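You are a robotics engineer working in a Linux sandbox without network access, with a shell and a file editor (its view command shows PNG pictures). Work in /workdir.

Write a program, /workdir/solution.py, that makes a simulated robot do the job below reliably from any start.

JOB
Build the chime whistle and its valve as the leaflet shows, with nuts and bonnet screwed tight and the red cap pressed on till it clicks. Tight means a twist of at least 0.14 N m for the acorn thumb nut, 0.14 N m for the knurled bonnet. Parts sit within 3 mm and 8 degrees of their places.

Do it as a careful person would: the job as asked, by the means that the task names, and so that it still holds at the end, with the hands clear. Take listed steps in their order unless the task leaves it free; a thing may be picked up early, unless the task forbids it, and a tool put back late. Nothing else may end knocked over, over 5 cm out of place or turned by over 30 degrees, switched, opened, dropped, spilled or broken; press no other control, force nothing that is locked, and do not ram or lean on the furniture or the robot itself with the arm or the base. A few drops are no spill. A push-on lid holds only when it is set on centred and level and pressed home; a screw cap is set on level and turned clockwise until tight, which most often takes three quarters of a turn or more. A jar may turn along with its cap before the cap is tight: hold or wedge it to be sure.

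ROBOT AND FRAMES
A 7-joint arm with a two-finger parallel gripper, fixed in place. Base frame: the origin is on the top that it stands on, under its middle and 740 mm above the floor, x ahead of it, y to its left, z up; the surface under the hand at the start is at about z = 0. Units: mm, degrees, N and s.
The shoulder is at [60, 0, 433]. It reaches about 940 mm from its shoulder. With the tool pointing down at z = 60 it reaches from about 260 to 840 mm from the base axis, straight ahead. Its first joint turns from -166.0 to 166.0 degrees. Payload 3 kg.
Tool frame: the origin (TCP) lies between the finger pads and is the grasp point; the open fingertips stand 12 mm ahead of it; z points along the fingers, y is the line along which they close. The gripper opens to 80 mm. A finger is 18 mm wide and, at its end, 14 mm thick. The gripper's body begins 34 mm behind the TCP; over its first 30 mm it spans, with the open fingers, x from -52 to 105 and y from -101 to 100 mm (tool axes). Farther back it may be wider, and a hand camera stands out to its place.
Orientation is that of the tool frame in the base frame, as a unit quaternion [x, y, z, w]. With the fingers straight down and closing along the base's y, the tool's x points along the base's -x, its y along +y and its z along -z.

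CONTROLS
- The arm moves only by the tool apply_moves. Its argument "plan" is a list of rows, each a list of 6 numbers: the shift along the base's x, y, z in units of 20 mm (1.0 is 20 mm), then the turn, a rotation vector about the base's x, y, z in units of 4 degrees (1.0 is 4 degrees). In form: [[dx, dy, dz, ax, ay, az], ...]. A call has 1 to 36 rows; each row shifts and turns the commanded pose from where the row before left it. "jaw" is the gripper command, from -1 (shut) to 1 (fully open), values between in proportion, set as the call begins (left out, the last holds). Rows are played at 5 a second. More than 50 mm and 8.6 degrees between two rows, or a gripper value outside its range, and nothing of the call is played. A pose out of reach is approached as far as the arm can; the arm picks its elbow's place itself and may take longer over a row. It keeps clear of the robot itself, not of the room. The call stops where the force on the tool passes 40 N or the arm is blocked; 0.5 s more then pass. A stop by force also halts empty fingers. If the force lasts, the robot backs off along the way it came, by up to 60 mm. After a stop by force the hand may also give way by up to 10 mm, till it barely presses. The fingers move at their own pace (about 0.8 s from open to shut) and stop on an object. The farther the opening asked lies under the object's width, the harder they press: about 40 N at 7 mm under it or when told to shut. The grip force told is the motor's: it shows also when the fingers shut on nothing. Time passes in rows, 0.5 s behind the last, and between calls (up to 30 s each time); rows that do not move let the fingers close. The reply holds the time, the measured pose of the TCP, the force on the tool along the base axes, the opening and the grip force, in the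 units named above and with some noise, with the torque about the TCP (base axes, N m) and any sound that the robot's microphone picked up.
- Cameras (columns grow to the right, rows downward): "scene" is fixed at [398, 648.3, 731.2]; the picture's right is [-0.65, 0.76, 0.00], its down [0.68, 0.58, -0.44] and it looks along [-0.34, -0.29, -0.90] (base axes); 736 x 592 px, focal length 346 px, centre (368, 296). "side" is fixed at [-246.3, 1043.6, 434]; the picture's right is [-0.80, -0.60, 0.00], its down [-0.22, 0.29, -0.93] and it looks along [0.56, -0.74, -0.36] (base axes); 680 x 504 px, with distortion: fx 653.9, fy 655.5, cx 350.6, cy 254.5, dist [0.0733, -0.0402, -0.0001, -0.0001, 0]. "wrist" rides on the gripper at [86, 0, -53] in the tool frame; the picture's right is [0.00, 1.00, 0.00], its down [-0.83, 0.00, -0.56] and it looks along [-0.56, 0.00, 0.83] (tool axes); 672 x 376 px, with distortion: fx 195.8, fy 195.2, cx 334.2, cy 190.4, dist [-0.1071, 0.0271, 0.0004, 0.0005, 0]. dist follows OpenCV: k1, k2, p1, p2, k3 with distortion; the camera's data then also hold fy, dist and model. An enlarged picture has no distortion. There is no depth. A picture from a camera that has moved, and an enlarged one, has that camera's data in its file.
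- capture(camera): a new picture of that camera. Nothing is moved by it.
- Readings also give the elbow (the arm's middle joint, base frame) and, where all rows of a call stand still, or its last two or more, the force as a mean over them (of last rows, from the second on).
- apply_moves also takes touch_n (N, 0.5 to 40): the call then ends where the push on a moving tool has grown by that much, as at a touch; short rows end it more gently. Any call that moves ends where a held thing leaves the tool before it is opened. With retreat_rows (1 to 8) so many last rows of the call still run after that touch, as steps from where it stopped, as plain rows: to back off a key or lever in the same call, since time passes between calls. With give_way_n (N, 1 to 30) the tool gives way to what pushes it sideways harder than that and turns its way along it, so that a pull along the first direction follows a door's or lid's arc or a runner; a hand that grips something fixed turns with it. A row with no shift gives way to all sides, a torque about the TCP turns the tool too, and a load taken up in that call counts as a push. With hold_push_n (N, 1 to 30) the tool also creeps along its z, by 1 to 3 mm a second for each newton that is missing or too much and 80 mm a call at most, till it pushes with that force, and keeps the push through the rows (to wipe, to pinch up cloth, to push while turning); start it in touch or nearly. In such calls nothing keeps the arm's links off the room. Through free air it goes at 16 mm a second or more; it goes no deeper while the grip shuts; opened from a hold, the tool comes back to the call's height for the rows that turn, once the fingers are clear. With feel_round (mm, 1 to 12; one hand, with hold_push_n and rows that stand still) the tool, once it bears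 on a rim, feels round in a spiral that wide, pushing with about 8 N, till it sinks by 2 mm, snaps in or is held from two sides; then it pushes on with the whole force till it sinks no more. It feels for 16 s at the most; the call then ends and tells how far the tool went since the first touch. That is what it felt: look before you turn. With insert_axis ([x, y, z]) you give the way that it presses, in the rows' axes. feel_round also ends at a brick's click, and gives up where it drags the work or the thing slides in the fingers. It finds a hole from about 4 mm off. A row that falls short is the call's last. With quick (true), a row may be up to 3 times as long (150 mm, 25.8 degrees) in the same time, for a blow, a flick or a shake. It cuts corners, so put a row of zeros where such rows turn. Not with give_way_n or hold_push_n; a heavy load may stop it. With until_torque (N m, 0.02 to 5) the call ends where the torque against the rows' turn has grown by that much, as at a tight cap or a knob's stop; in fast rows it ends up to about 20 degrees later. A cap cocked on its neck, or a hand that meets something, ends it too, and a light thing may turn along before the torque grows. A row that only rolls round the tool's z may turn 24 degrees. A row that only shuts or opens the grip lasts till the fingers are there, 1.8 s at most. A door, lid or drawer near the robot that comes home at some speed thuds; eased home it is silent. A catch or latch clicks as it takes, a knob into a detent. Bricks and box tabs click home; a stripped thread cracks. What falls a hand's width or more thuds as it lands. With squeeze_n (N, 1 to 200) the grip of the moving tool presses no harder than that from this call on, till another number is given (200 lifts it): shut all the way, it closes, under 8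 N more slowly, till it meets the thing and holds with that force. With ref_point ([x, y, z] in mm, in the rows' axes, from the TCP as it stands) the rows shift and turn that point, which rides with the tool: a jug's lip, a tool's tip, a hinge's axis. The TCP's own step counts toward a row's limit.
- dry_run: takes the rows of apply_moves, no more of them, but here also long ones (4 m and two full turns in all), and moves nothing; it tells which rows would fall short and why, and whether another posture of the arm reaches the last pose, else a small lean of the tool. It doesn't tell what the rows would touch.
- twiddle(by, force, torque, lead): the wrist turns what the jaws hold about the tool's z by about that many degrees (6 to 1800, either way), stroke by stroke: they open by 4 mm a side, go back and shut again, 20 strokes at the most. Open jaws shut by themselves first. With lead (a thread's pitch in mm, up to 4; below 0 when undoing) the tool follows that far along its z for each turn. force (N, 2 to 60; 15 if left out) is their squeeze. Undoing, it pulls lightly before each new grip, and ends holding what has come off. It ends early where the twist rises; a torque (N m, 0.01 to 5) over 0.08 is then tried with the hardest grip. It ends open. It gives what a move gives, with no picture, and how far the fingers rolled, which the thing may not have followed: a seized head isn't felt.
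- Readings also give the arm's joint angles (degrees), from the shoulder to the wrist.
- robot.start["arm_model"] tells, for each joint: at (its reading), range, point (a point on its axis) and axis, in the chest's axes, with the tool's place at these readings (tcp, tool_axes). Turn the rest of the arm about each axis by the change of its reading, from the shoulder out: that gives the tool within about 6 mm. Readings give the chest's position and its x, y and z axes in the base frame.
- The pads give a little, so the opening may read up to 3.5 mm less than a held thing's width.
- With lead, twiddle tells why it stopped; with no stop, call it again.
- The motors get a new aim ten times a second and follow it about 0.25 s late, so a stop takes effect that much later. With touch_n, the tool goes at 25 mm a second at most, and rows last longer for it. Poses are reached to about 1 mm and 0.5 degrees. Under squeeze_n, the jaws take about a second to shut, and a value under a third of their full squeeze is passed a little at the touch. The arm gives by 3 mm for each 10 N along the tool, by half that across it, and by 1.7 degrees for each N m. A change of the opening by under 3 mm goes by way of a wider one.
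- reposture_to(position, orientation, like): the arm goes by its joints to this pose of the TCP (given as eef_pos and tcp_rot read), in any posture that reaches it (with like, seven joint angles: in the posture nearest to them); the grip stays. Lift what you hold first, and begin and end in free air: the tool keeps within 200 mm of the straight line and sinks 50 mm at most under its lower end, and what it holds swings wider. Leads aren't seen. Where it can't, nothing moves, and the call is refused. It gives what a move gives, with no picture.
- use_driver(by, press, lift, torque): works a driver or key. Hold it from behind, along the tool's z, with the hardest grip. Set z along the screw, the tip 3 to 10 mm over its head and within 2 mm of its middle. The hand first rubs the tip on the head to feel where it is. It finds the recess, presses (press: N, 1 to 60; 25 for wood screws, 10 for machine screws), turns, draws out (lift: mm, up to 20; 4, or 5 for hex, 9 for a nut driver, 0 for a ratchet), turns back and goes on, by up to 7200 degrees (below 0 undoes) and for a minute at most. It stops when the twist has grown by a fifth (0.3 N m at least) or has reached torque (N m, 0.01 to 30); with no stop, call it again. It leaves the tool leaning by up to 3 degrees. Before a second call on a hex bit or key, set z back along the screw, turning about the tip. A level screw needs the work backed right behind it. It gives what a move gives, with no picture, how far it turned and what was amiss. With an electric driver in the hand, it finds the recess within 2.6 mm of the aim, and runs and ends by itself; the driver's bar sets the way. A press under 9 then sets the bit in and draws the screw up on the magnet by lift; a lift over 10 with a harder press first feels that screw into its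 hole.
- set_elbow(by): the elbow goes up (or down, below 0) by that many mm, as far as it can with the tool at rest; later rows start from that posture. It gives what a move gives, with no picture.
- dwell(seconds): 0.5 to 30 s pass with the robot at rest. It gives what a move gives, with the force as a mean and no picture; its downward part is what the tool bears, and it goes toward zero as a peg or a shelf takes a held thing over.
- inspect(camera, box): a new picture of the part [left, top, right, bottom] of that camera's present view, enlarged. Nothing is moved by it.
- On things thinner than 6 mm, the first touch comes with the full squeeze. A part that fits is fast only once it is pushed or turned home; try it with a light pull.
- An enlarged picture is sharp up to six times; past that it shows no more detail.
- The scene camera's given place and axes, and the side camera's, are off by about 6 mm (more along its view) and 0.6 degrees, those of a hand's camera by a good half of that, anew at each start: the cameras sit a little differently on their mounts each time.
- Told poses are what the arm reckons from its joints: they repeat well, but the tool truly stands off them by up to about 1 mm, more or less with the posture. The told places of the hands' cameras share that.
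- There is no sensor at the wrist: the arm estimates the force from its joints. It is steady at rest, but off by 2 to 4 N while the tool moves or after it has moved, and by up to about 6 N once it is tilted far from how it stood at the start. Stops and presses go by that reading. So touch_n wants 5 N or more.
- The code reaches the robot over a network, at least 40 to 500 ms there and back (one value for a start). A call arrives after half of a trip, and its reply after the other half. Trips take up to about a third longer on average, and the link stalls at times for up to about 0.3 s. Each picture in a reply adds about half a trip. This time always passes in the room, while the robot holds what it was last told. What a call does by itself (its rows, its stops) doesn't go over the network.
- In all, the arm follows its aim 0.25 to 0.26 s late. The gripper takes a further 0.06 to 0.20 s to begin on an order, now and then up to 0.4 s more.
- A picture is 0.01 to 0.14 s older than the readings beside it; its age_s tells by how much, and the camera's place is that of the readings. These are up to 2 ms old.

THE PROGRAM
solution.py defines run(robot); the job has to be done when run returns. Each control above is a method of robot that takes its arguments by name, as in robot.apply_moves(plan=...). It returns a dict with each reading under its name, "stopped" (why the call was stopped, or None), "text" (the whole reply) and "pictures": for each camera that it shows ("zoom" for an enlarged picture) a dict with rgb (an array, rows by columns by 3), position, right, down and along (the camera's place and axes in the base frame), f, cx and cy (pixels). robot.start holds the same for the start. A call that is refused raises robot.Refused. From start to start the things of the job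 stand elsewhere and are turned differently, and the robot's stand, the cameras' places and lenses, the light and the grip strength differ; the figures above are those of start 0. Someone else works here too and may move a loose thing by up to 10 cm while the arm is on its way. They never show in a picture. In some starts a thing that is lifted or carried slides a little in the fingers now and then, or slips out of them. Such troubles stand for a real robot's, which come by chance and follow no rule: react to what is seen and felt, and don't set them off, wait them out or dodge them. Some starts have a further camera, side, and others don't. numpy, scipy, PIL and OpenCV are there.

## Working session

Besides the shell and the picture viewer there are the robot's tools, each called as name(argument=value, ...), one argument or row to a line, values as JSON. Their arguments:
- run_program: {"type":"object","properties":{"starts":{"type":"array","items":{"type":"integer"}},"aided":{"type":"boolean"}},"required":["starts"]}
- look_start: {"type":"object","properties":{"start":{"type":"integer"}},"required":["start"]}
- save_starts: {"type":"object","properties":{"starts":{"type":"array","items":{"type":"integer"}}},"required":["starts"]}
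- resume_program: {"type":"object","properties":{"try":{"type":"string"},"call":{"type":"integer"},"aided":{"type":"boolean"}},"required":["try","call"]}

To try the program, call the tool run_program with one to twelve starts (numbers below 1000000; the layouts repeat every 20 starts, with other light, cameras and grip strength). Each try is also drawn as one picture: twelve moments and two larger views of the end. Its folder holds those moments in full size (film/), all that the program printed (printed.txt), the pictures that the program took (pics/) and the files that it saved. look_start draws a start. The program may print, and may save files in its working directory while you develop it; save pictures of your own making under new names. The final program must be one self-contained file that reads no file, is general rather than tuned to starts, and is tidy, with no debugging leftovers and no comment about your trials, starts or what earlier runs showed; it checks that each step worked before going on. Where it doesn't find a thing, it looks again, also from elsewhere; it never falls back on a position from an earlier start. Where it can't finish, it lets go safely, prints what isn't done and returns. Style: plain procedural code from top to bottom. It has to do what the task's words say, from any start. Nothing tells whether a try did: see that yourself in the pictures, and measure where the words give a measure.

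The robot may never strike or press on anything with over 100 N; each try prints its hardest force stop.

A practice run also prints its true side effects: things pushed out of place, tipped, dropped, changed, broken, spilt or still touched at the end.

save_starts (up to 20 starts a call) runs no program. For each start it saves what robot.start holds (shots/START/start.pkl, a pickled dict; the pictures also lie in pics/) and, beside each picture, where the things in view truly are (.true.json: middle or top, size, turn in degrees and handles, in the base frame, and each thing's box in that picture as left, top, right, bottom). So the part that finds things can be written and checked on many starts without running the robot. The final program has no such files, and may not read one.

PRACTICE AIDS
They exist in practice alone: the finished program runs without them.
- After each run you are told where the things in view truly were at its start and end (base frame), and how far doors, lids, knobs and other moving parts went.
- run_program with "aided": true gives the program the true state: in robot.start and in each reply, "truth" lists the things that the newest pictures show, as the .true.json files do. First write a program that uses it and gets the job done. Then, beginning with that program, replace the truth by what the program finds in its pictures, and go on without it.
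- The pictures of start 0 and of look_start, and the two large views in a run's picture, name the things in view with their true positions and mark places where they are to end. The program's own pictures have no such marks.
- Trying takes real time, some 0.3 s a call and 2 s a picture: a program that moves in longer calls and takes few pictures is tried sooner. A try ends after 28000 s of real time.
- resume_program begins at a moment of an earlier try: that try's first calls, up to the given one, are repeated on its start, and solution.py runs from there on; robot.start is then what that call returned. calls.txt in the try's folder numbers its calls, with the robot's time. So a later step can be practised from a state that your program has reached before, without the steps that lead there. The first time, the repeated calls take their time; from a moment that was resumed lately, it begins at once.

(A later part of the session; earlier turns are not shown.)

View /workdir/pics/a.png

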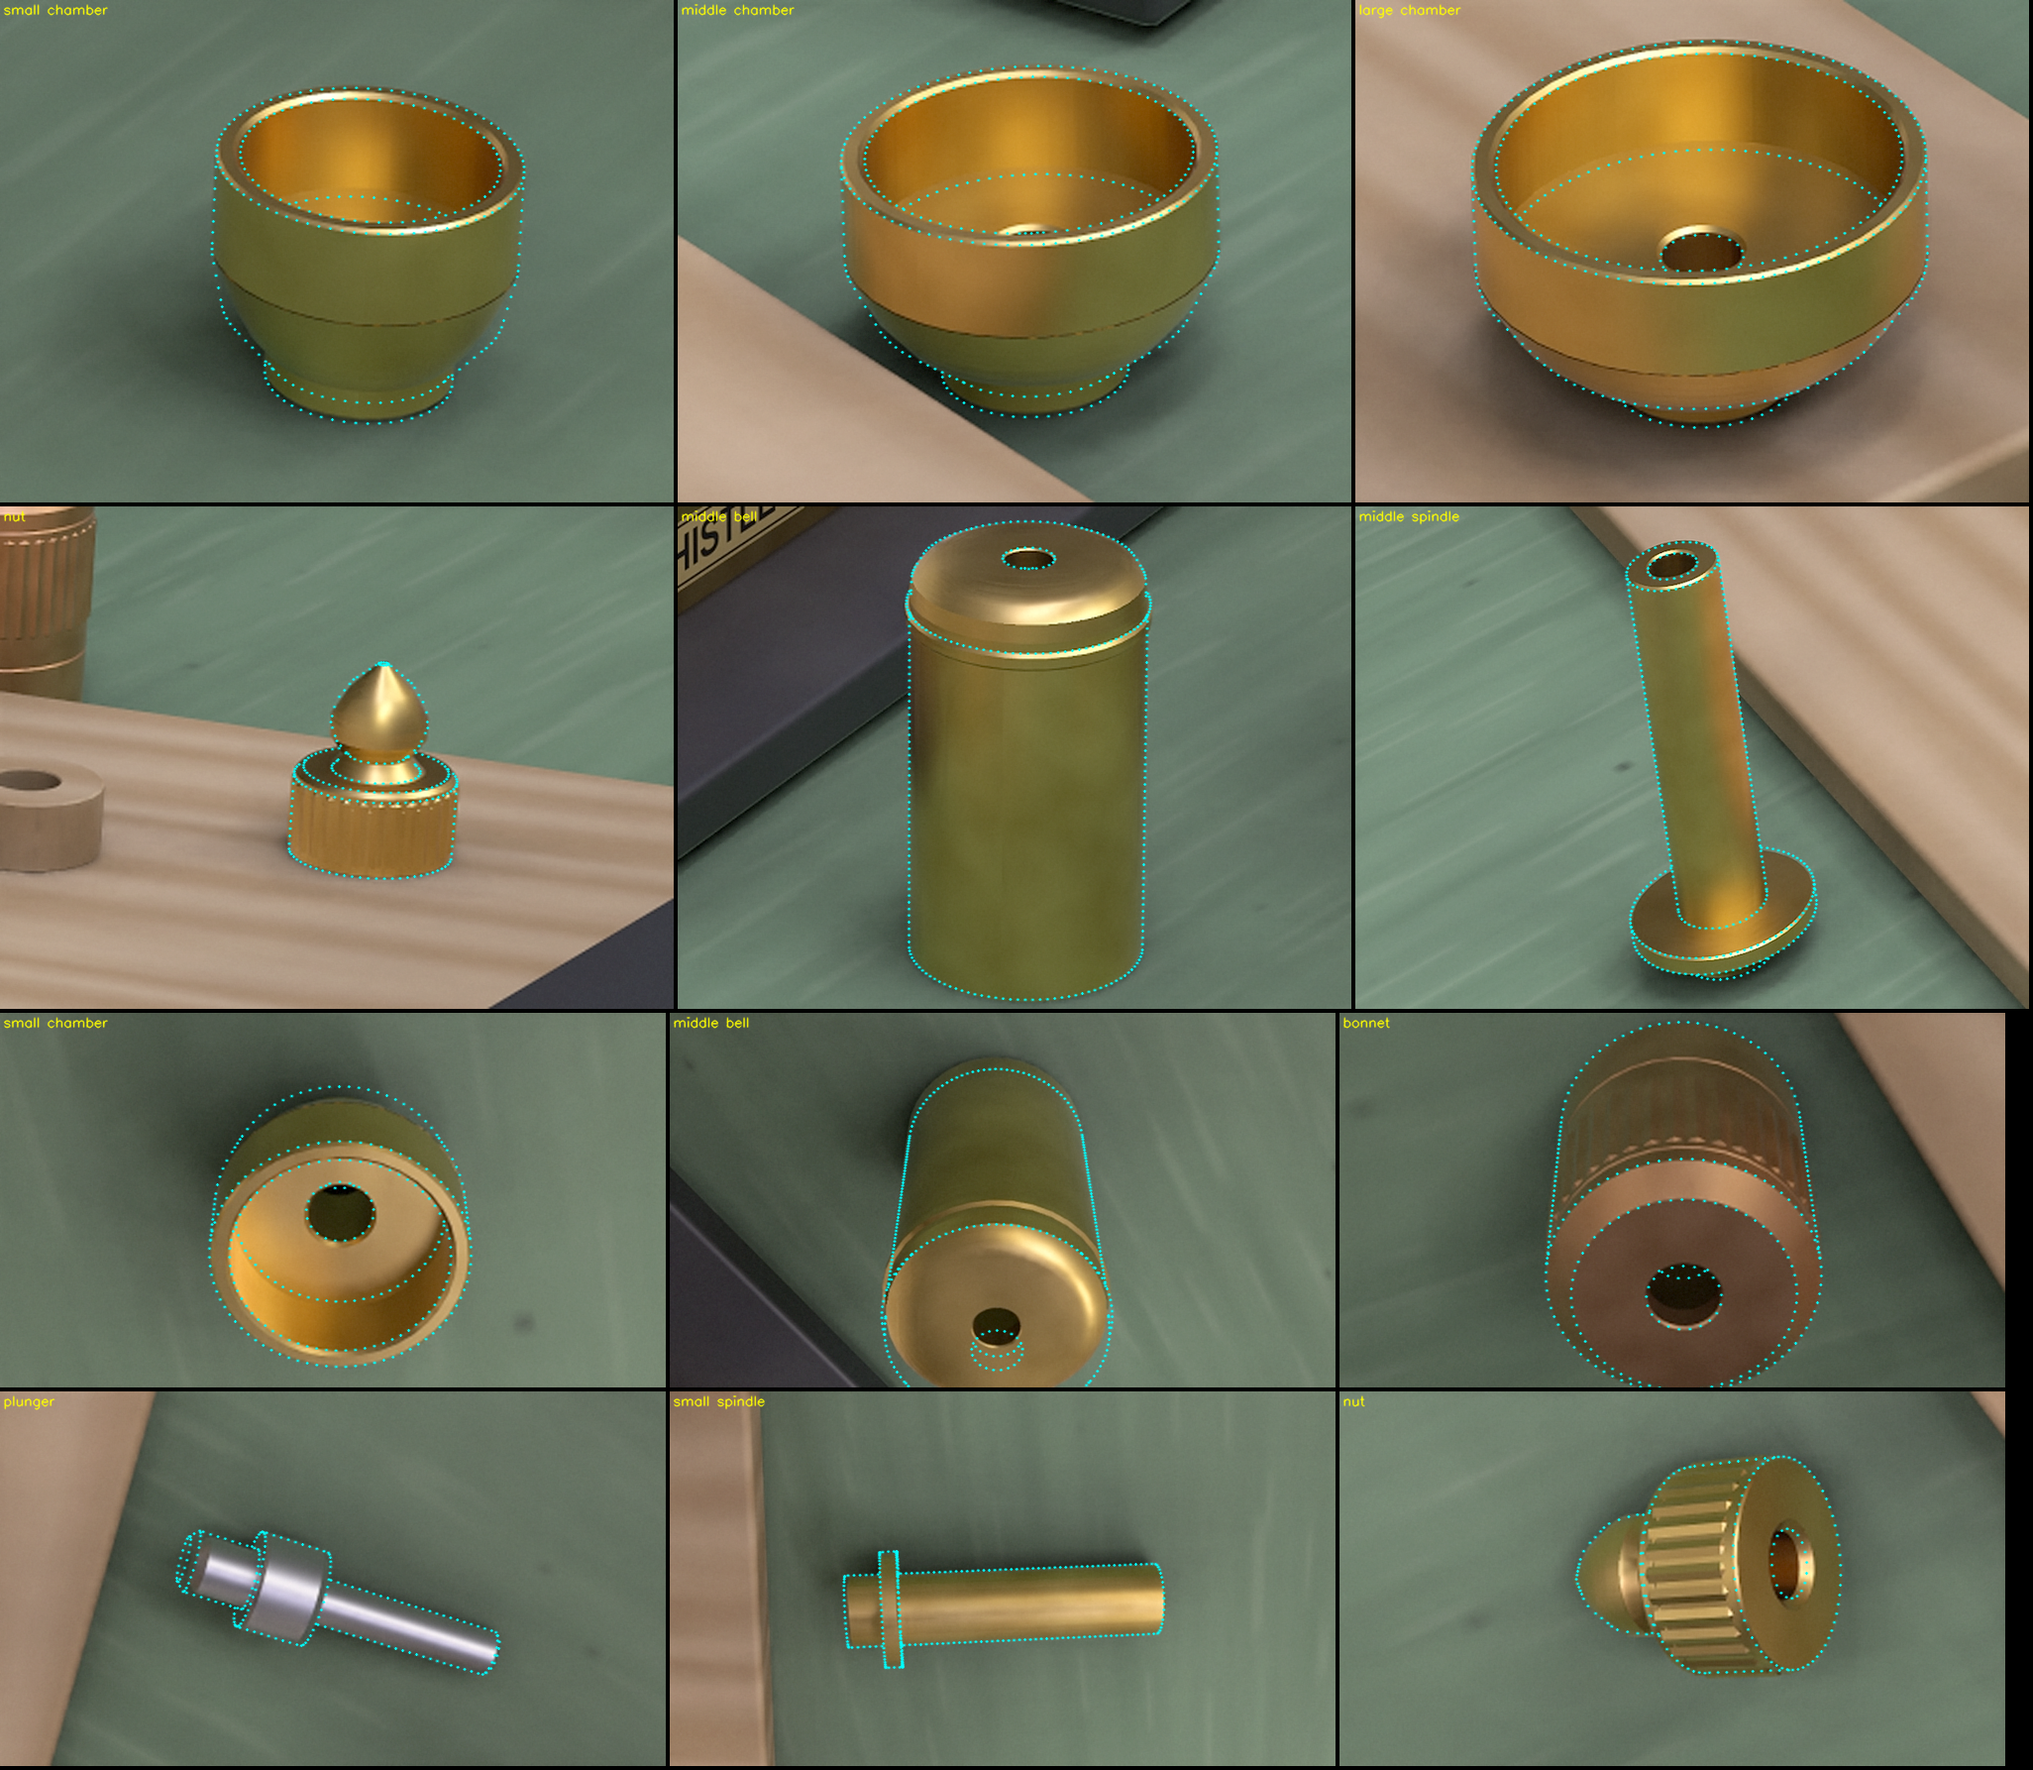

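```bash
cd /workdir; ls; ls src dev runs; cat build.sh; wc -l src/*; cat src/00_head.py src/10_shapes.py src/15_hand.py src/20_geom.py
```

```text
build.sh
core.py
dev
mont.py
pics
runs
shots
solution.py
src
start0
dev:
__pycache__
base.py
dv.py
kin.py
rect.py
t1.py

runs:
002_start0
003_start0
004_start0
004_start11
004_start16
004_start8
005_start0
005_start11
005_start13
005_start18
005_start5
005_start8

src:
00_head.py
10_shapes.py
15_hand.py
20_geom.py
30_camera.py
cd /workdir; for f in src/*.py; do cat $f; echo; echo; done | cat -s | python3 -c "
import sys,re
t=sys.stdin.read().rstrip()+'\n'
t=re.sub(r'\n+(def |# -{20})',r'\n\n\n\1',t)
t=re.sub(r'(# -{20}[^\n]*)\n+',r'\1\n\n',t)
t=re.sub(r'(\n    [^\n]*)\n\n([A-Z_]+ = )',r'\1\n\n\n\2',t)
print(t,end='')" > core.py
    8 src/00_head.py
   54 src/10_shapes.py
   13 src/15_hand.py
   76 src/20_geom.py
  200 src/30_camera.py
  351 total
"""Builds the chime whistle and its valve in the order that the leaflet shows."""

import cv2
import numpy as np
from scipy.spatial.transform import Rotation

UP = np.array([0.0, 0.0, 1.0])
CIRCLE = np.column_stack([np.cos(np.arange(20) * np.pi / 10), np.sin(np.arange(20) * np.pi / 10)])
# ---------------------------------------------------------------- the kit

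def turned(profile, pieces, colour, **more):
    """A lathe-turned part. The profile runs (radius, height) from the foot up the outside and back
    down the inside; pieces are the height ranges in which the outside is convex."""
    profile = np.array(profile, float)
    along = np.roll(profile, -1, 0) - profile
    normal = np.column_stack([along[:, 1], -along[:, 0]]) / np.linalg.norm(along, axis=1)[:, None]
    radius, height = profile.max(0)
    solid = np.zeros((int(height * 10) + 3, int(radius * 10) + 3), np.uint8)
    cv2.fillPoly(solid, [np.rint(profile * 10 + [0, 1]).astype(np.int32)], 1)
    solid = cv2.erode(solid, np.ones((3, 3), np.uint8))
    outside = profile[:np.flatnonzero(profile[:, 1] == height)[0] + 1]
    rings = []
    for low, high, widest in pieces:
        ring = outside[(outside[:, 1] >= low) & (outside[:, 1] <= high) & (outside[:, 0] <= widest)]
        rings.append(np.vstack([np.column_stack([r * CIRCLE, np.full(len(CIRCLE), h)]) for r, h in ring]))
    sharp = (normal * np.roll(normal, 1, 0)).sum(1) < 0.8
    return dict(profile=profile, normal=normal, sharp=sharp & (profile[:, 0] > 0.5), solid=solid, rings=rings,
                radius=radius, height=height, colour=colour, **more)


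def chamber(r):
    profile = [(3.5, 0), (8, 0), (8, 2), (4.2 + 0.6 * r, 6.8), (r, 11.5), (r, 21), (r - 2, 21), (r - 2, 11.5), (3.5, 11.5)]
    return turned(profile, [(0, 21, r)], 'brass', kind='chamber', rest=90 - np.degrees(np.arctan2(r - 8, 11.5)))


def spindle(r, h):
    profile = [(3.5, 0), (6.5, 0), (6.5, 6.5), (r, 6.5), (r, 9.5), (6.5, 9.5), (6.5, h), (3.5, h)]
    return turned(profile, [(0, h, 6.5), (6.5, 9.5, r)], 'brass', kind='spindle',
                  rest=90 + np.degrees(np.arctan2(r - 6.5, h - 9.5)))


def bell(r, h):
    profile = [(r - 1.5, 0), (r, 0), (r, h - 7.5), (r + 0.4, h - 6.5), (r - 0.2, h - 5.5), (r - 0.3, h - 3), (r - 1.3, h - 1.2),
               (r - 3, h - 0.3), (r - 5, h), (3.5, h), (3.5, h - 3), (r - 1.5, h - 3)]
    return turned(profile, [(0, h, r + 1)], 'brass', kind='bell', rest=90)


SHAPES = {
    'small chamber': chamber(13), 'middle chamber': chamber(16), 'large chamber': chamber(19),
    'small spindle': spindle(10.5, 57), 'middle spindle': spindle(13.5, 70), 'large spindle': spindle(16.5, 84),
    'small bell': bell(13, 45), 'middle bell': bell(16, 58), 'large bell': bell(19, 72),
    'nut': turned([(3.3, 0), (10.1, 0), (10.1, 10), (9, 11), (5.5, 11), (3.6, 13), (5.2, 14.8), (6, 17), (5.6, 19.5),
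                   (3.8, 22.3), (0.6, 25), (0, 25), (0, 10), (3.3, 10)],
                  [(0, 11, 11), (13, 25, 7)], 'brass', kind='nut', rest=117),
    'spring': turned([(4.5, 0), (5.75, 0), (5.75, 30), (4.5, 30)], [(0, 30, 6)], 'steel', kind='spring', rest=90),
    'plunger': turned([(0, 0), (3, 0), (4, 1), (4, 9), (6.3, 9), (6.3, 18), (3, 18), (3, 43.5), (2.5, 44), (0, 44)],
                      [(0, 9, 4), (9, 18, 7), (18, 44, 3)], 'steel', kind='plunger', rest=97),
    'bonnet': turned([(9.2, 0), (13, 0), (13, 30), (10.5, 33), (3.5, 33), (3.5, 24), (9.2, 24)],
                     [(0, 33, 13)], 'copper', kind='bonnet', rest=90),
    'cap': turned([(3, 0), (11, 0), (11, 11), (10, 13), (7, 14.5), (0.1, 15), (0, 15), (0, 9), (3, 9)],
                  [(0, 15, 11)], 'red', kind='cap', rest=90),
}
EDGE_CONTRAST = 0.012


def hand_boxes(opening):
    """The hand as boxes in the tool frame: fingers first, then body, camera and wrist."""
    gap = opening / 2
    boxes = []
    for x, inner, outer, back, front in ((9, 0, 14, -10, 12), (10, 7, 21, -22, -10), (10.5, 12, 26.5, -34, -22)):
        boxes += [((-x, gap + inner, back), (x, gap + outer, front)), ((-x, -gap - outer, back), (x, -gap - inner, front))]
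    boxes += [((-21, -102, -70), (21, 102, -34)), ((-32, -104, -128), (32, 104, -62)), ((-53, -18, -88), (-20, 18, -41)),
              ((72, -15, -90), (113, 15, -46)), ((30, -7, -102), (80, 7, -66)), ((-46, -46, -260), (46, 46, -104)),
              ((-72, -90, -150), (72, 0, -104))]
    return np.array(boxes, float)
# ---------------------------------------------------------------- geometry

def unit(v):
    v = np.asarray(v, float)
    return v / np.maximum(np.linalg.norm(v, axis=-1, keepdims=True), 1e-9)


def turn(axis, degrees):
    """Rotation matrices about the x, y or z axis (0, 1 or 2)."""
    a = np.radians(np.asarray(degrees, float))
    i, j = (axis + 1) % 3, (axis + 2) % 3
    m = np.zeros(a.shape + (3, 3))
    m[..., axis, axis] = 1
    m[..., i, i] = m[..., j, j] = np.cos(a)
    m[..., j, i] = np.sin(a)
    m[..., i, j] = -np.sin(a)
    return m


def spin(vector):
    """The rotation matrix of a rotation vector given in degrees."""
    return Rotation.from_rotvec(np.array(vector, float), degrees=True).as_matrix()


def spin_of(matrix):
    return Rotation.from_matrix(matrix).as_rotvec(degrees=True)


def angle_between(a, b):
    return np.degrees(np.arccos(np.clip(np.dot(unit(a), unit(b)), -1, 1)))


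def heading(v):
    return np.degrees(np.arctan2(v[1], v[0]))


def pointing(azimuth, tilt):
    """The unit vector that leans from upright by tilt, towards azimuth."""
    return turn(2, azimuth) @ turn(1, tilt) @ UP


def frame_about(axis, towards=(1.0, 0.013, 0.007)):
    first = unit(towards - np.dot(towards, axis) * axis)
    return np.column_stack([first, np.cross(axis, first), axis])


def tool_frame(azimuth, tilt=0.0):
    """The tool pointing down with its camera towards azimuth; a positive tilt raises the camera."""
    return turn(2, azimuth) @ turn(1, -np.asarray(tilt, float)) @ np.diag([1.0, -1.0, -1.0])


def placed(pose, points):
    """Points given in the frame of a level thing at pose (x, y, yaw), in the base frame."""
    return np.asarray(points, float) @ turn(2, pose[2]).T + [pose[0], pose[1], 0]


def relative(pose, points):
    return (np.asarray(points, float) - [pose[0], pose[1], 0]) @ turn(2, pose[2])


def corners(low, high):
    return np.array([[x, y, z] for x in (low[0], high[0]) for y in (low[1], high[1]) for z in (low[2], high[2])], float)


def box_distance(points, low, high):
    """Signed distance of points from an axis-parallel box."""
    d = np.maximum(low - points, points - high)
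    return np.linalg.norm(np.maximum(d, 0), axis=-1) + np.minimum(d.max(-1), 0)


def crosses_box(points, eye, low, high):
    """Whether the line of sight from each point to the eye passes through an axis-parallel box."""
    way = eye - points
    way = np.where(np.abs(way) < 1e-9, 1e-9, way)
    a, b = (low - points) / way, (high - points) / way
    return np.maximum(np.minimum(a, b).max(-1), 0) < np.minimum(np.maximum(a, b).min(-1), 1)
```

```bash
cd /workdir; cat src/30_camera.py; cat dev/kin.py; cat dev/dv.py; cat solution.py
```

```text
# ---------------------------------------------------------------- pictures

def as_view(picture):
    """A picture with its camera: told_p and told_R as reported, p and R as corrected."""
    axes = np.array([picture['right'], picture['down'], picture['along']], float)
    u, _, vt = np.linalg.svd(axes)
    place = np.array(picture['position'], float)
    return dict(rgb=np.asarray(picture['rgb']), p=place, R=u @ vt, told_p=place, told_R=u @ vt,
                f=np.array([picture['f'], picture.get('fy', picture['f'])], float),
                c=np.array([picture['cx'], picture['cy']], float) - 0.5, dist=picture.get('dist'))


def correct(view, error):
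    """Applies a mounting error (shift in mm, turn in degrees, both in the camera's axes)."""
    view['p'] = view['told_p'] + error[:3] @ view['told_R']
    view['R'] = spin(error[3:]) @ view['told_R']
    return view


def project(view, points):
    """Pixel places of points; those behind the camera come to lie far outside the picture."""
    q = (np.asarray(points, float) - view['p']) @ view['R'].T
    xy = q[..., :2] / np.maximum(q[..., 2:], 1e-3)
    if view['dist'] is not None:
        r2 = np.minimum((xy ** 2).sum(-1, keepdims=True), 4.0)
        xy = xy * (1 + view['dist'][0] * r2 + view['dist'][1] * r2 ** 2)
    return np.clip(xy * view['f'] + view['c'], -2e4, 2e4)


def sight(view, pixels):
    """Unit rays through pixels."""
    seen = (np.asarray(pixels, float) - view['c']) / view['f']
    xy = seen
    if view['dist'] is not None:
        for _ in range(12):
            r2 = np.minimum((xy ** 2).sum(-1, keepdims=True), 4.0)
            xy = seen / (1 + view['dist'][0] * r2 + view['dist'][1] * r2 ** 2)
    return unit(xy @ view['R'][:2] + view['R'][2])


def at_height(view, pixels, z):
    rays = sight(view, pixels)
    return view['p'] + rays * ((z - view['p'][2]) / np.minimum(rays[..., 2:], -1e-3))


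def in_picture(view, pixels, border=0):
    height, width = view['rgb'].shape[:2]
    return np.all((pixels >= border) & (pixels <= [width - 1 - border, height - 1 - border]), -1)


def sample(image, pixels):
    """Interpolated values of an image at pixel places; zero outside it."""
    flat = pixels.reshape(-1, 2).astype(np.float32)
    count = len(flat)
    flat = np.vstack([flat, np.zeros((-count % 512 + 512, 2), np.float32)]).reshape(-1, 512, 2)
    values = cv2.remap(image, flat, None, cv2.INTER_LINEAR)
    return values.reshape((-1,) + image.shape[2:])[:count].reshape(pixels.shape[:-1] + image.shape[2:])


def gradients(view):
    """Colour gradients in which changes of hue count for more than changes of brightness."""
    if 'gradients' not in view:
        log = np.log(cv2.GaussianBlur(view['rgb'].astype(np.float32), (0, 0), 1.2) + 12)
        tone = np.dstack([0.6 * log.mean(2), 1.5 * (log[..., 0] - log[..., 1]), log[..., 2] - log[..., :2].mean(2)])
        view['gradients'] = [cv2.Sobel(tone, cv2.CV_32F, dx, 1 - dx, scale=0.125) for dx in (1, 0)]
    return view['gradients']


# ---------------------------------------------------------------- fitting models to edges

def outline(shape, foot, axis, eye, step=1.0):
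    """Points on the edges of a turned part that can be seen from the eye, and their directions."""
    frame = frame_about(axis, eye - foot + 1e-6)
    far, _, high = (eye - foot) @ frame
    profile, normal = shape['profile'], shape['normal']
    points, tangents = [], []
    for k, (r, h) in enumerate(profile):
        phi = np.linspace(0, 2 * np.pi, max(12, int(2 * np.pi * r / step)), endpoint=False)
        facing = [n[0] * (far * np.cos(phi) - r) + n[1] * (high - h) > 0 for n in (normal[k - 1], normal[k])]
        phi = phi[(facing[0] | facing[1]) if shape['sharp'][k] else (facing[0] != facing[1]) & (r > 0.5)]
        points.append(np.column_stack([r * np.cos(phi), r * np.sin(phi), np.full(len(phi), h)]))
        tangents.append(np.column_stack([-np.sin(phi), np.cos(phi), 0 * phi]))
        dr, dh = profile[(k + 1) % len(profile)] - profile[k]
        cosine = (r * normal[k, 0] - normal[k, 1] * (high - h)) / (far * normal[k, 0] + 1e-9)
        if dh > 0 and abs(cosine) < 1:
            count = max(1, int(np.hypot(dr, dh) / step))
            share = (np.arange(count)[:, None] + 0.5) / count
            for sine in (np.sqrt(1 - cosine ** 2), -np.sqrt(1 - cosine ** 2)):
                way = np.array([dr * cosine, dr * sine, dh])
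                points.append([r * cosine, r * sine, h] + share * way)
                tangents.append(np.tile(unit(way), (count, 1)))
    points, tangents = np.vstack(points), np.vstack(tangents)
    reach = np.arange(0.8, np.hypot(2 * shape['radius'], shape['height']), 0.7)
    path = points[:, None] + unit([far, 0, high] - points)[:, None] * reach[:, None]
    rows = np.clip(np.rint(path[..., 2] * 10 + 1).astype(int), 0, shape['solid'].shape[0] - 1)
    columns = np.minimum(np.rint(np.hypot(path[..., 0], path[..., 1]) * 10).astype(int), shape['solid'].shape[1] - 1)
    clear = ~shape['solid'][rows, columns].any(1)
    return foot + points[clear] @ frame.T, tangents[clear] @ frame.T


def edge_profiles(view, points, tangents, span):
    """Edge strength across model edges, span mm to either side of each."""
    pixels = project(view, points)
    along = unit(project(view, points + 0.2 * tangents) - pixels)
    across = along[:, ::-1] * [1, -1]
    scale = view['f'][0] / np.median((points - view['p']) @ view['R'][2])
    offsets = np.arange(-int(span * scale) - 3, int(span * scale) + 4, 1.0)
    spots = pixels[:, None] + offsets[:, None] * across[:, None]
    slope = 0
    for slide in (-2, 0, 2):
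        gx, gy = (sample(g, spots + slide * along[:, None]) for g in gradients(view))
        slope = slope + gx * across[:, None, :1] + gy * across[:, None, 1:]
    strength = np.linalg.norm(slope, axis=2) / 3 * in_picture(view, spots, 3)
    return pixels, across, offsets, strength, scale


def fit_edges(views, model, start, prior, spans, keep=None):
    """Fits parameters so that the model's edges lie on the pictures' edges.

    model(view, values) gives visible edge points, their directions and a function that projects
    those points for other values. prior holds how far each value may be expected to stray from
    start; spans are the search widths in mm, round by round. Gives the values, the share of the
    model's edges that found support, and the values' standard errors."""
    values, prior = np.array(start, float), np.array(prior, float)
    support, normal = 0.0, np.diag(prior ** -2)
    for span in spans:
        rows = []
        for view in views:
            points, tangents, reproject = model(view, values)
            use = in_picture(view, project(view, points), 4) & ~behind_hand(view, points)
            if keep is not None:
                use &= keep(view, points)
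            if use.sum() < 8:
                continue
            pixels, across, offsets, strength, scale = edge_profiles(view, points[use], tangents[use], 2 * span)
            left, middle, right = strength[:, :-2], strength[:, 1:-1], strength[:, 2:]
            peak = (middle > left) & (middle >= right)
            where = offsets[1:-1] + 0.5 * np.clip((right - left) / np.maximum(2 * middle - left - right, 1e-6), -1, 1)
            worth = peak * middle ** 2 / (middle ** 2 + EDGE_CONTRAST ** 2)
            jacobian = np.stack([((reproject(values + 0.01 * e)[use] - pixels) * across).sum(1) / 0.01
                                 for e in np.eye(len(values))], 1)
            rows.append((jacobian / scale, where / scale, worth, np.full(len(pixels), np.hypot(span, 0.7 / scale))))
        if not rows:
            return values, 0.0, prior
        change = np.zeros(len(values))
        for _ in range(5):
            normal, pull, found = np.diag(prior ** -2), (start - values) / prior ** 2, []
            for jacobian, where, worth, width in rows:
                vote = worth * np.exp(-0.5 * ((where - (jacobian @ change)[:, None]) / width[:, None]) ** 2)
                found.append(vote.max(1))
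                vote = vote / (vote.sum(1, keepdims=True) + 0.3) / (8 * width[:, None] ** 2)
                normal += jacobian.T @ (jacobian * vote.sum(1)[:, None])
                pull += jacobian.T @ (vote * where).sum(1)
            change = np.linalg.solve(normal, pull)
        values = values + change
        support = np.concatenate(found).mean()
    return values, support, np.sqrt(np.diag(np.linalg.inv(normal)))


def behind_hand(view, points):
    """Whether the fingers or the gripper's body hide points in a picture from the wrist."""
    hidden = np.zeros(points.shape[:-1], bool)
    if 'tool' in view:
        p, R, opening = view['tool']
        local, eye = (points - p) @ R, (view['p'] - p) @ R
        for low, high in hand_boxes(opening)[:7]:
            hidden |= crosses_box(local, eye, low - 0.7, high + 0.7)
    return hidden


def part_model(shape, pose_of, step=1.0):
    """The edge model of a turned part whose foot and axis are pose_of(values)."""
    def model(view, values):
        foot, axis = pose_of(values)
        points, tangents = outline(shape, foot, axis, view['p'], step)

        def reproject(other):
            new_foot, new_axis = pose_of(other)
            return project(view, new_foot + (points - foot) + np.cross(np.cross(axis, new_axis), points - foot))
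        return points, tangents, reproject
    return model


def best_shift(view, points, tangents, span):
    """The shift across the line of sight, of up to span mm, that lays edges best on the picture."""
    use = in_picture(view, project(view, points), 4) & ~behind_hand(view, points)
    if use.sum() < 8:
        return np.zeros(3)
    points = points[use]
    pixels = project(view, points)
    across = unit(project(view, points + 0.2 * tangents[use]) - pixels)[:, ::-1] * [1, -1]
    scale = view['f'][0] / np.median((points - view['p']) @ view['R'][2])
    steps = np.arange(-span * scale, span * scale + 1, max(1.5, span * scale / 24))
    shifts = np.stack(np.meshgrid(steps, steps), -1).reshape(-1, 2)
    every = max(1, len(pixels) // 200)
    gx, gy = (sample(g, pixels[::every] + shifts[:, None]) for g in gradients(view))
    strength = ((gx * across[::every, :1] + gy * across[::every, 1:]) ** 2).sum(2)
    other = ((gx * across[::every, 1:] - gy * across[::every, :1]) ** 2).sum(2)
    score = (strength / (strength + 3 * other + EDGE_CONTRAST ** 2)).mean(1)
    return shifts[score.argmax()] / scale @ view['R'][:2]
import numpy as np
SHOULDER = np.array([60.0, 0.0, 433.0])
LIMITS = np.array([[-164, 164], [-99, 99], [-164, 164], [6, 174], [-164, 164], [-33, 179], [-209, 119]], float)
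LINKS = [(0, 0, 0), (0, 0, -90), (0, 316, 90), (82.5, 0, 90), (-82.5, 384, -90), (0, 0, 90), (88, 0, 90)]
JOINT_SIGN = np.array([1, 1, 1, -1, 1, -1, 1])
JOINT_ZERO = np.array([0, 0, 0, 0, 0, 180, 180])
FLANGE = 207.0

def turn(axis, degrees):
    a = np.radians(np.asarray(degrees, float))
    i, j = (axis + 1) % 3, (axis + 2) % 3
    m = np.zeros(a.shape + (3, 3))
    m[..., axis, axis] = 1
    m[..., i, i] = m[..., j, j] = np.cos(a)
    m[..., j, i] = np.sin(a)
    m[..., i, j] = -np.sin(a)
    return m

def forward(joints):
    angles = np.asarray(joints, float) * JOINT_SIGN + JOINT_ZERO
    p = np.broadcast_to(SHOULDER, angles.shape[:-1] + (3,))
    R = np.broadcast_to(np.eye(3), angles.shape[:-1] + (3, 3))
    points, frames = [], []
    for k, (a, d, twist) in enumerate(LINKS):
        p = p + a * R[..., 0]
        R = R @ turn(0, twist) @ turn(2, angles[..., k])
        p = p + d * R[..., 2]
        points.append(p)
        frames.append(R)
    points.append(p + FLANGE * R[..., 2])
    frames.append(R)
    return np.stack(points, -2), np.stack(frames, -3)

def inverse(p, R, last=np.arange(-207.0, 118.0, 3.0)):
    R6 = R @ turn(2, -(last + 180)) @ turn(0, -90)
    wrist = p - FLANGE * R[:, 2] - 88 * R6[..., 0]
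    back = np.einsum('nji,nj->ni', R6, SHOULDER - wrist)
    upper, lower = np.hypot(316, 82.5), np.hypot(384, 82.5)
    with np.errstate(invalid='ignore'):
        inner = np.arccos((upper ** 2 + lower ** 2 - (back ** 2).sum(1)) / (2 * upper * lower))
        q4 = inner + np.arctan2(82.5, 316) + np.arctan2(82.5, 384) - np.pi
        q4 = q4 - 2 * (np.arctan2(82.5, 316) + np.arctan2(82.5, 384))
        across = 82.5 - 82.5 * np.cos(q4) - 316 * np.sin(q4)
        along = -384 + 82.5 * np.sin(q4) - 316 * np.cos(q4)
        spread = np.arccos(along / np.hypot(back[:, 0], back[:, 1]))
    found = []
    for side in (1, -1):
        q6 = np.arctan2(back[:, 0], back[:, 1]) + side * spread
        R5 = R6 @ turn(2, -np.degrees(q6)) @ turn(0, -90)
        local = np.einsum('nji,nj->ni', R5, SHOULDER - wrist)
        q5 = np.arctan2(-local[:, 1] * np.sign(across), local[:, 0] * np.sign(across))
        R3 = R5 @ turn(2, -np.degrees(q5)) @ turn(0, 90) @ turn(2, -np.degrees(q4)) @ turn(0, -90)
        for flip in (1, -1):
            q1 = np.arctan2(flip * R3[:, 1, 2], flip * R3[:, 0, 2])
            q2 = flip * np.arccos(np.clip(R3[:, 2, 2], -1, 1))
            q3 = np.arctan2(flip * R3[:, 2, 1], -flip * R3[:, 2, 0])
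            q = np.degrees(np.stack([q1, q2, q3, -q4, q5, np.pi - q6], 1))
            found.append(np.column_stack([(q + 180) % 360 - 180, last]))
    found = np.vstack(found)
    return found[np.all((found > LIMITS[:, 0]) & (found < LIMITS[:, 1]), 1)]
if __name__=='__main__':
    import time
    np.set_printoptions(precision=2,suppress=True)
    for q in ([82.15,2.73,.99,144.83,-.08,32.46,83.23],[-20.5, 13.6, 72.4, 148.9, 153.2, -29.8, -149.2],[75.8, 55.0, -2.6, 63.3, 2.5, 62.0, -1.0]):
        P,F=forward(q);print(P[-1],P[3])
        print(inverse(P[-1],F[-1],np.array([q[6]])))
        t=time.time();s=inverse(P[-1],F[-1]);print(len(s),time.time()-t,np.abs(forward(s)[0][:,-1]-P[-1]).max() if len(s) else 0)
import sys,pickle,json,time,glob; sys.path.insert(0,'/workdir'); sys.path.insert(0,'/workdir/dev')
from core import *
import core
from rect import hcat,vcat
from base import load,shot
np.set_printoptions(precision=2,suppress=True,linewidth=170)
def rs(i,s=.7): return cv2.resize(i,None,fx=s,fy=s,interpolation=cv2.INTER_AREA)
def dots(im,v,P,col=(0,255,255),r=1):
    for u in project(v,P): cv2.circle(im,(int(u[0]*8),int(u[1]*8)),r*6,col,-1,cv2.LINE_AA,3)
    return im
def txt(im,t,y=14,col=(255,255,0),x=3): cv2.putText(im,str(t),(int(x),int(y)),0,.45,col,1,cv2.LINE_AA);return im
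def grid(ims,n,out=None): return vcat([hcat(ims[i:i+n]) for i in range(0,len(ims),n)],out)
def bright(im,g=.75): return np.clip((im/255.)**g*255,0,255).astype('u1')
def truth(s):
    d={}
    for c in ('scene','wrist','side'):
        try:
            for t in json.load(open(f'/workdir/shots/{s}/pics/000_{c}.true.json'))['things']: d[(t['name'],tuple(t['centre']))]=t
        except FileNotFoundError: pass
    out=[]
    for t in d.values():
        n=t['name'].replace('whistle ','').replace('steam ','').replace('valve ','').replace('acorn thumb ','').replace('knurled ','')
        out.append(dict(t,name=n,centre=np.array(t['centre'])))
    return out
import sys; sys.path.insert(0,'/workdir/dev')
from base import *
from kin import *
def run(robot):
    t0=time.time(); st=robot.start; T=st['truth']; S={'r':st}; log=[]
    def go(p,R):
        qs=inverse(np.array(p,float),R)
        if not len(qs): print('noik',p); return False
        m=np.minimum(qs-LIMITS[:,0],LIMITS[:,1]-qs).min(1)
        el=forward(qs)[0][:,3,2]
        c=np.abs(qs-S['r']['joint angles']).sum(1)*.1+np.abs(qs[:,2])+np.abs(qs[:,4])*.5+np.maximum(0,10-m)*5
        q=qs[c.argmin()]
        try: S['r']=r=robot.reposture_to(position=list(map(float,p)),orientation=Rot.from_matrix(R).as_quat().tolist(),like=q.tolist())
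        except robot.Refused as e: print('refused',p,e); return False
        print('go',np.round(p,1),r['eef_pos'],q.round(),r['joint angles'],r['stopped'],r['time'])
        return True
    def pic(tag,cam,box=None):
        r=robot.capture(camera=cam) if box is None else robot.inspect(camera=cam,box=[int(x) for x in box])
        p=list(r['pictures'].values())[0]; p=dict(p); p['tag']=tag; p['cam']=cam; p['tool']=pose(S['r']); p['q']=S['r']['joint angles'];p['opening']=S['r']['opening']; log.append(p); return p
    def zoom(tag,cam,P):
        c=wristcam(S['r'],st) if cam=='wrist' else st['pictures'][cam]
        u=project(c,P);H,W=c['rgb'].shape[:2]
        b=[max(0,u[:,0].min()),max(0,u[:,1].min()),min(W,u[:,0].max()),min(H,u[:,1].max())]
        try: pic(tag,cam,b)
        except robot.Refused as e: print('refused',e,b)
    cube=np.array([(1,0,0),(-1,0,0),(0,1,0),(0,-1,0),(0,0,1),(0,0,-1)])
    az=[np.degrees(np.arctan2(t['centre'][1],t['centre'][0]-60)) for t in T]
    lo,hi=min(az)+10,max(az)-10
    for k,a in enumerate(np.linspace(lo,hi,4)):
        for o in ((180,0) if k%2==0 else (0,180)):
            rr=450 if o else 400
            if go(SHOULDER*[1,1,0]+rotz(a)@[rr,0,0]+[0,0,330],tool_rot(a+o+(0 if o else 0),0)):
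                pic('wide','wrist')
                for b in ([80,0,340,146],[330,0,590,146],[80,140,340,286],[330,140,590,286]): pic('tile','wrist',b)
    m=[t for t in T if 'manif' in t['name']][0]; M=rotz(m['yaw']);O=np.array(m['centre'])*[1,1,0]
    if abs(st['eef_pos'][0]-114.9)<2:
        for a,x,z in ((180,-60,175),(180,20,180),(180,85,180),(230,20,200),(100,0,200),(90,-60,170),(45,85,180),(0,0,200)):
            if go(O+M@[x,0,z],tool_rot(a+7)):
                zoom('man','wrist',O+np.array([[i,j,k] for i in(-125,125) for j in(-45,45) for k in(0,)]+[[-85,0,115],[22,0,143]])@M.T)
                zoom('manz','wrist',O+M@[x,0,{-60:115,20:130,85:60,0:130}[x]]+cube*(35 if x!=85 else 20))
        for a in (-52,38,128,218):
            if go([115,458,200],tool_rot(a)): zoom('hand','side',np.array([115,458,280])+cube*125); zoom('hand','scene',np.array([115,458,280])+cube*125)
        go([115,458,200],tool_rot(180))
        for j in (1,0,-.5,-1):
            S['r']=robot.apply_moves(plan=[[0]*6]*3,jaw=j); print(j,S['r']['opening'])
            zoom('fing','wrist',pose(S['r'])[0]+cube*[20,20+20*(j+1),20]);
            zoom('fing','side',pose(S['r'])[0]+[0,0,15]+cube*45)
        for d in ([10,0,0],[0,10,0],[0,0,-30],[-20,-20,0]):
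            p=np.array(S['r']['eef_pos'])+d
            for k in range(4):
                S['r']=r=line(robot,S['r'],p,tool_rot(180)); print(d,k,(np.array(r['eef_pos'])-p).round(2),Rot.from_matrix(pose(r)[1]@tool_rot(180).T).as_rotvec(degrees=True).round(2),r['force'],r['time'])
    pickle.dump(log,open('log.pkl','wb'))
    print('real',time.time()-t0)
```

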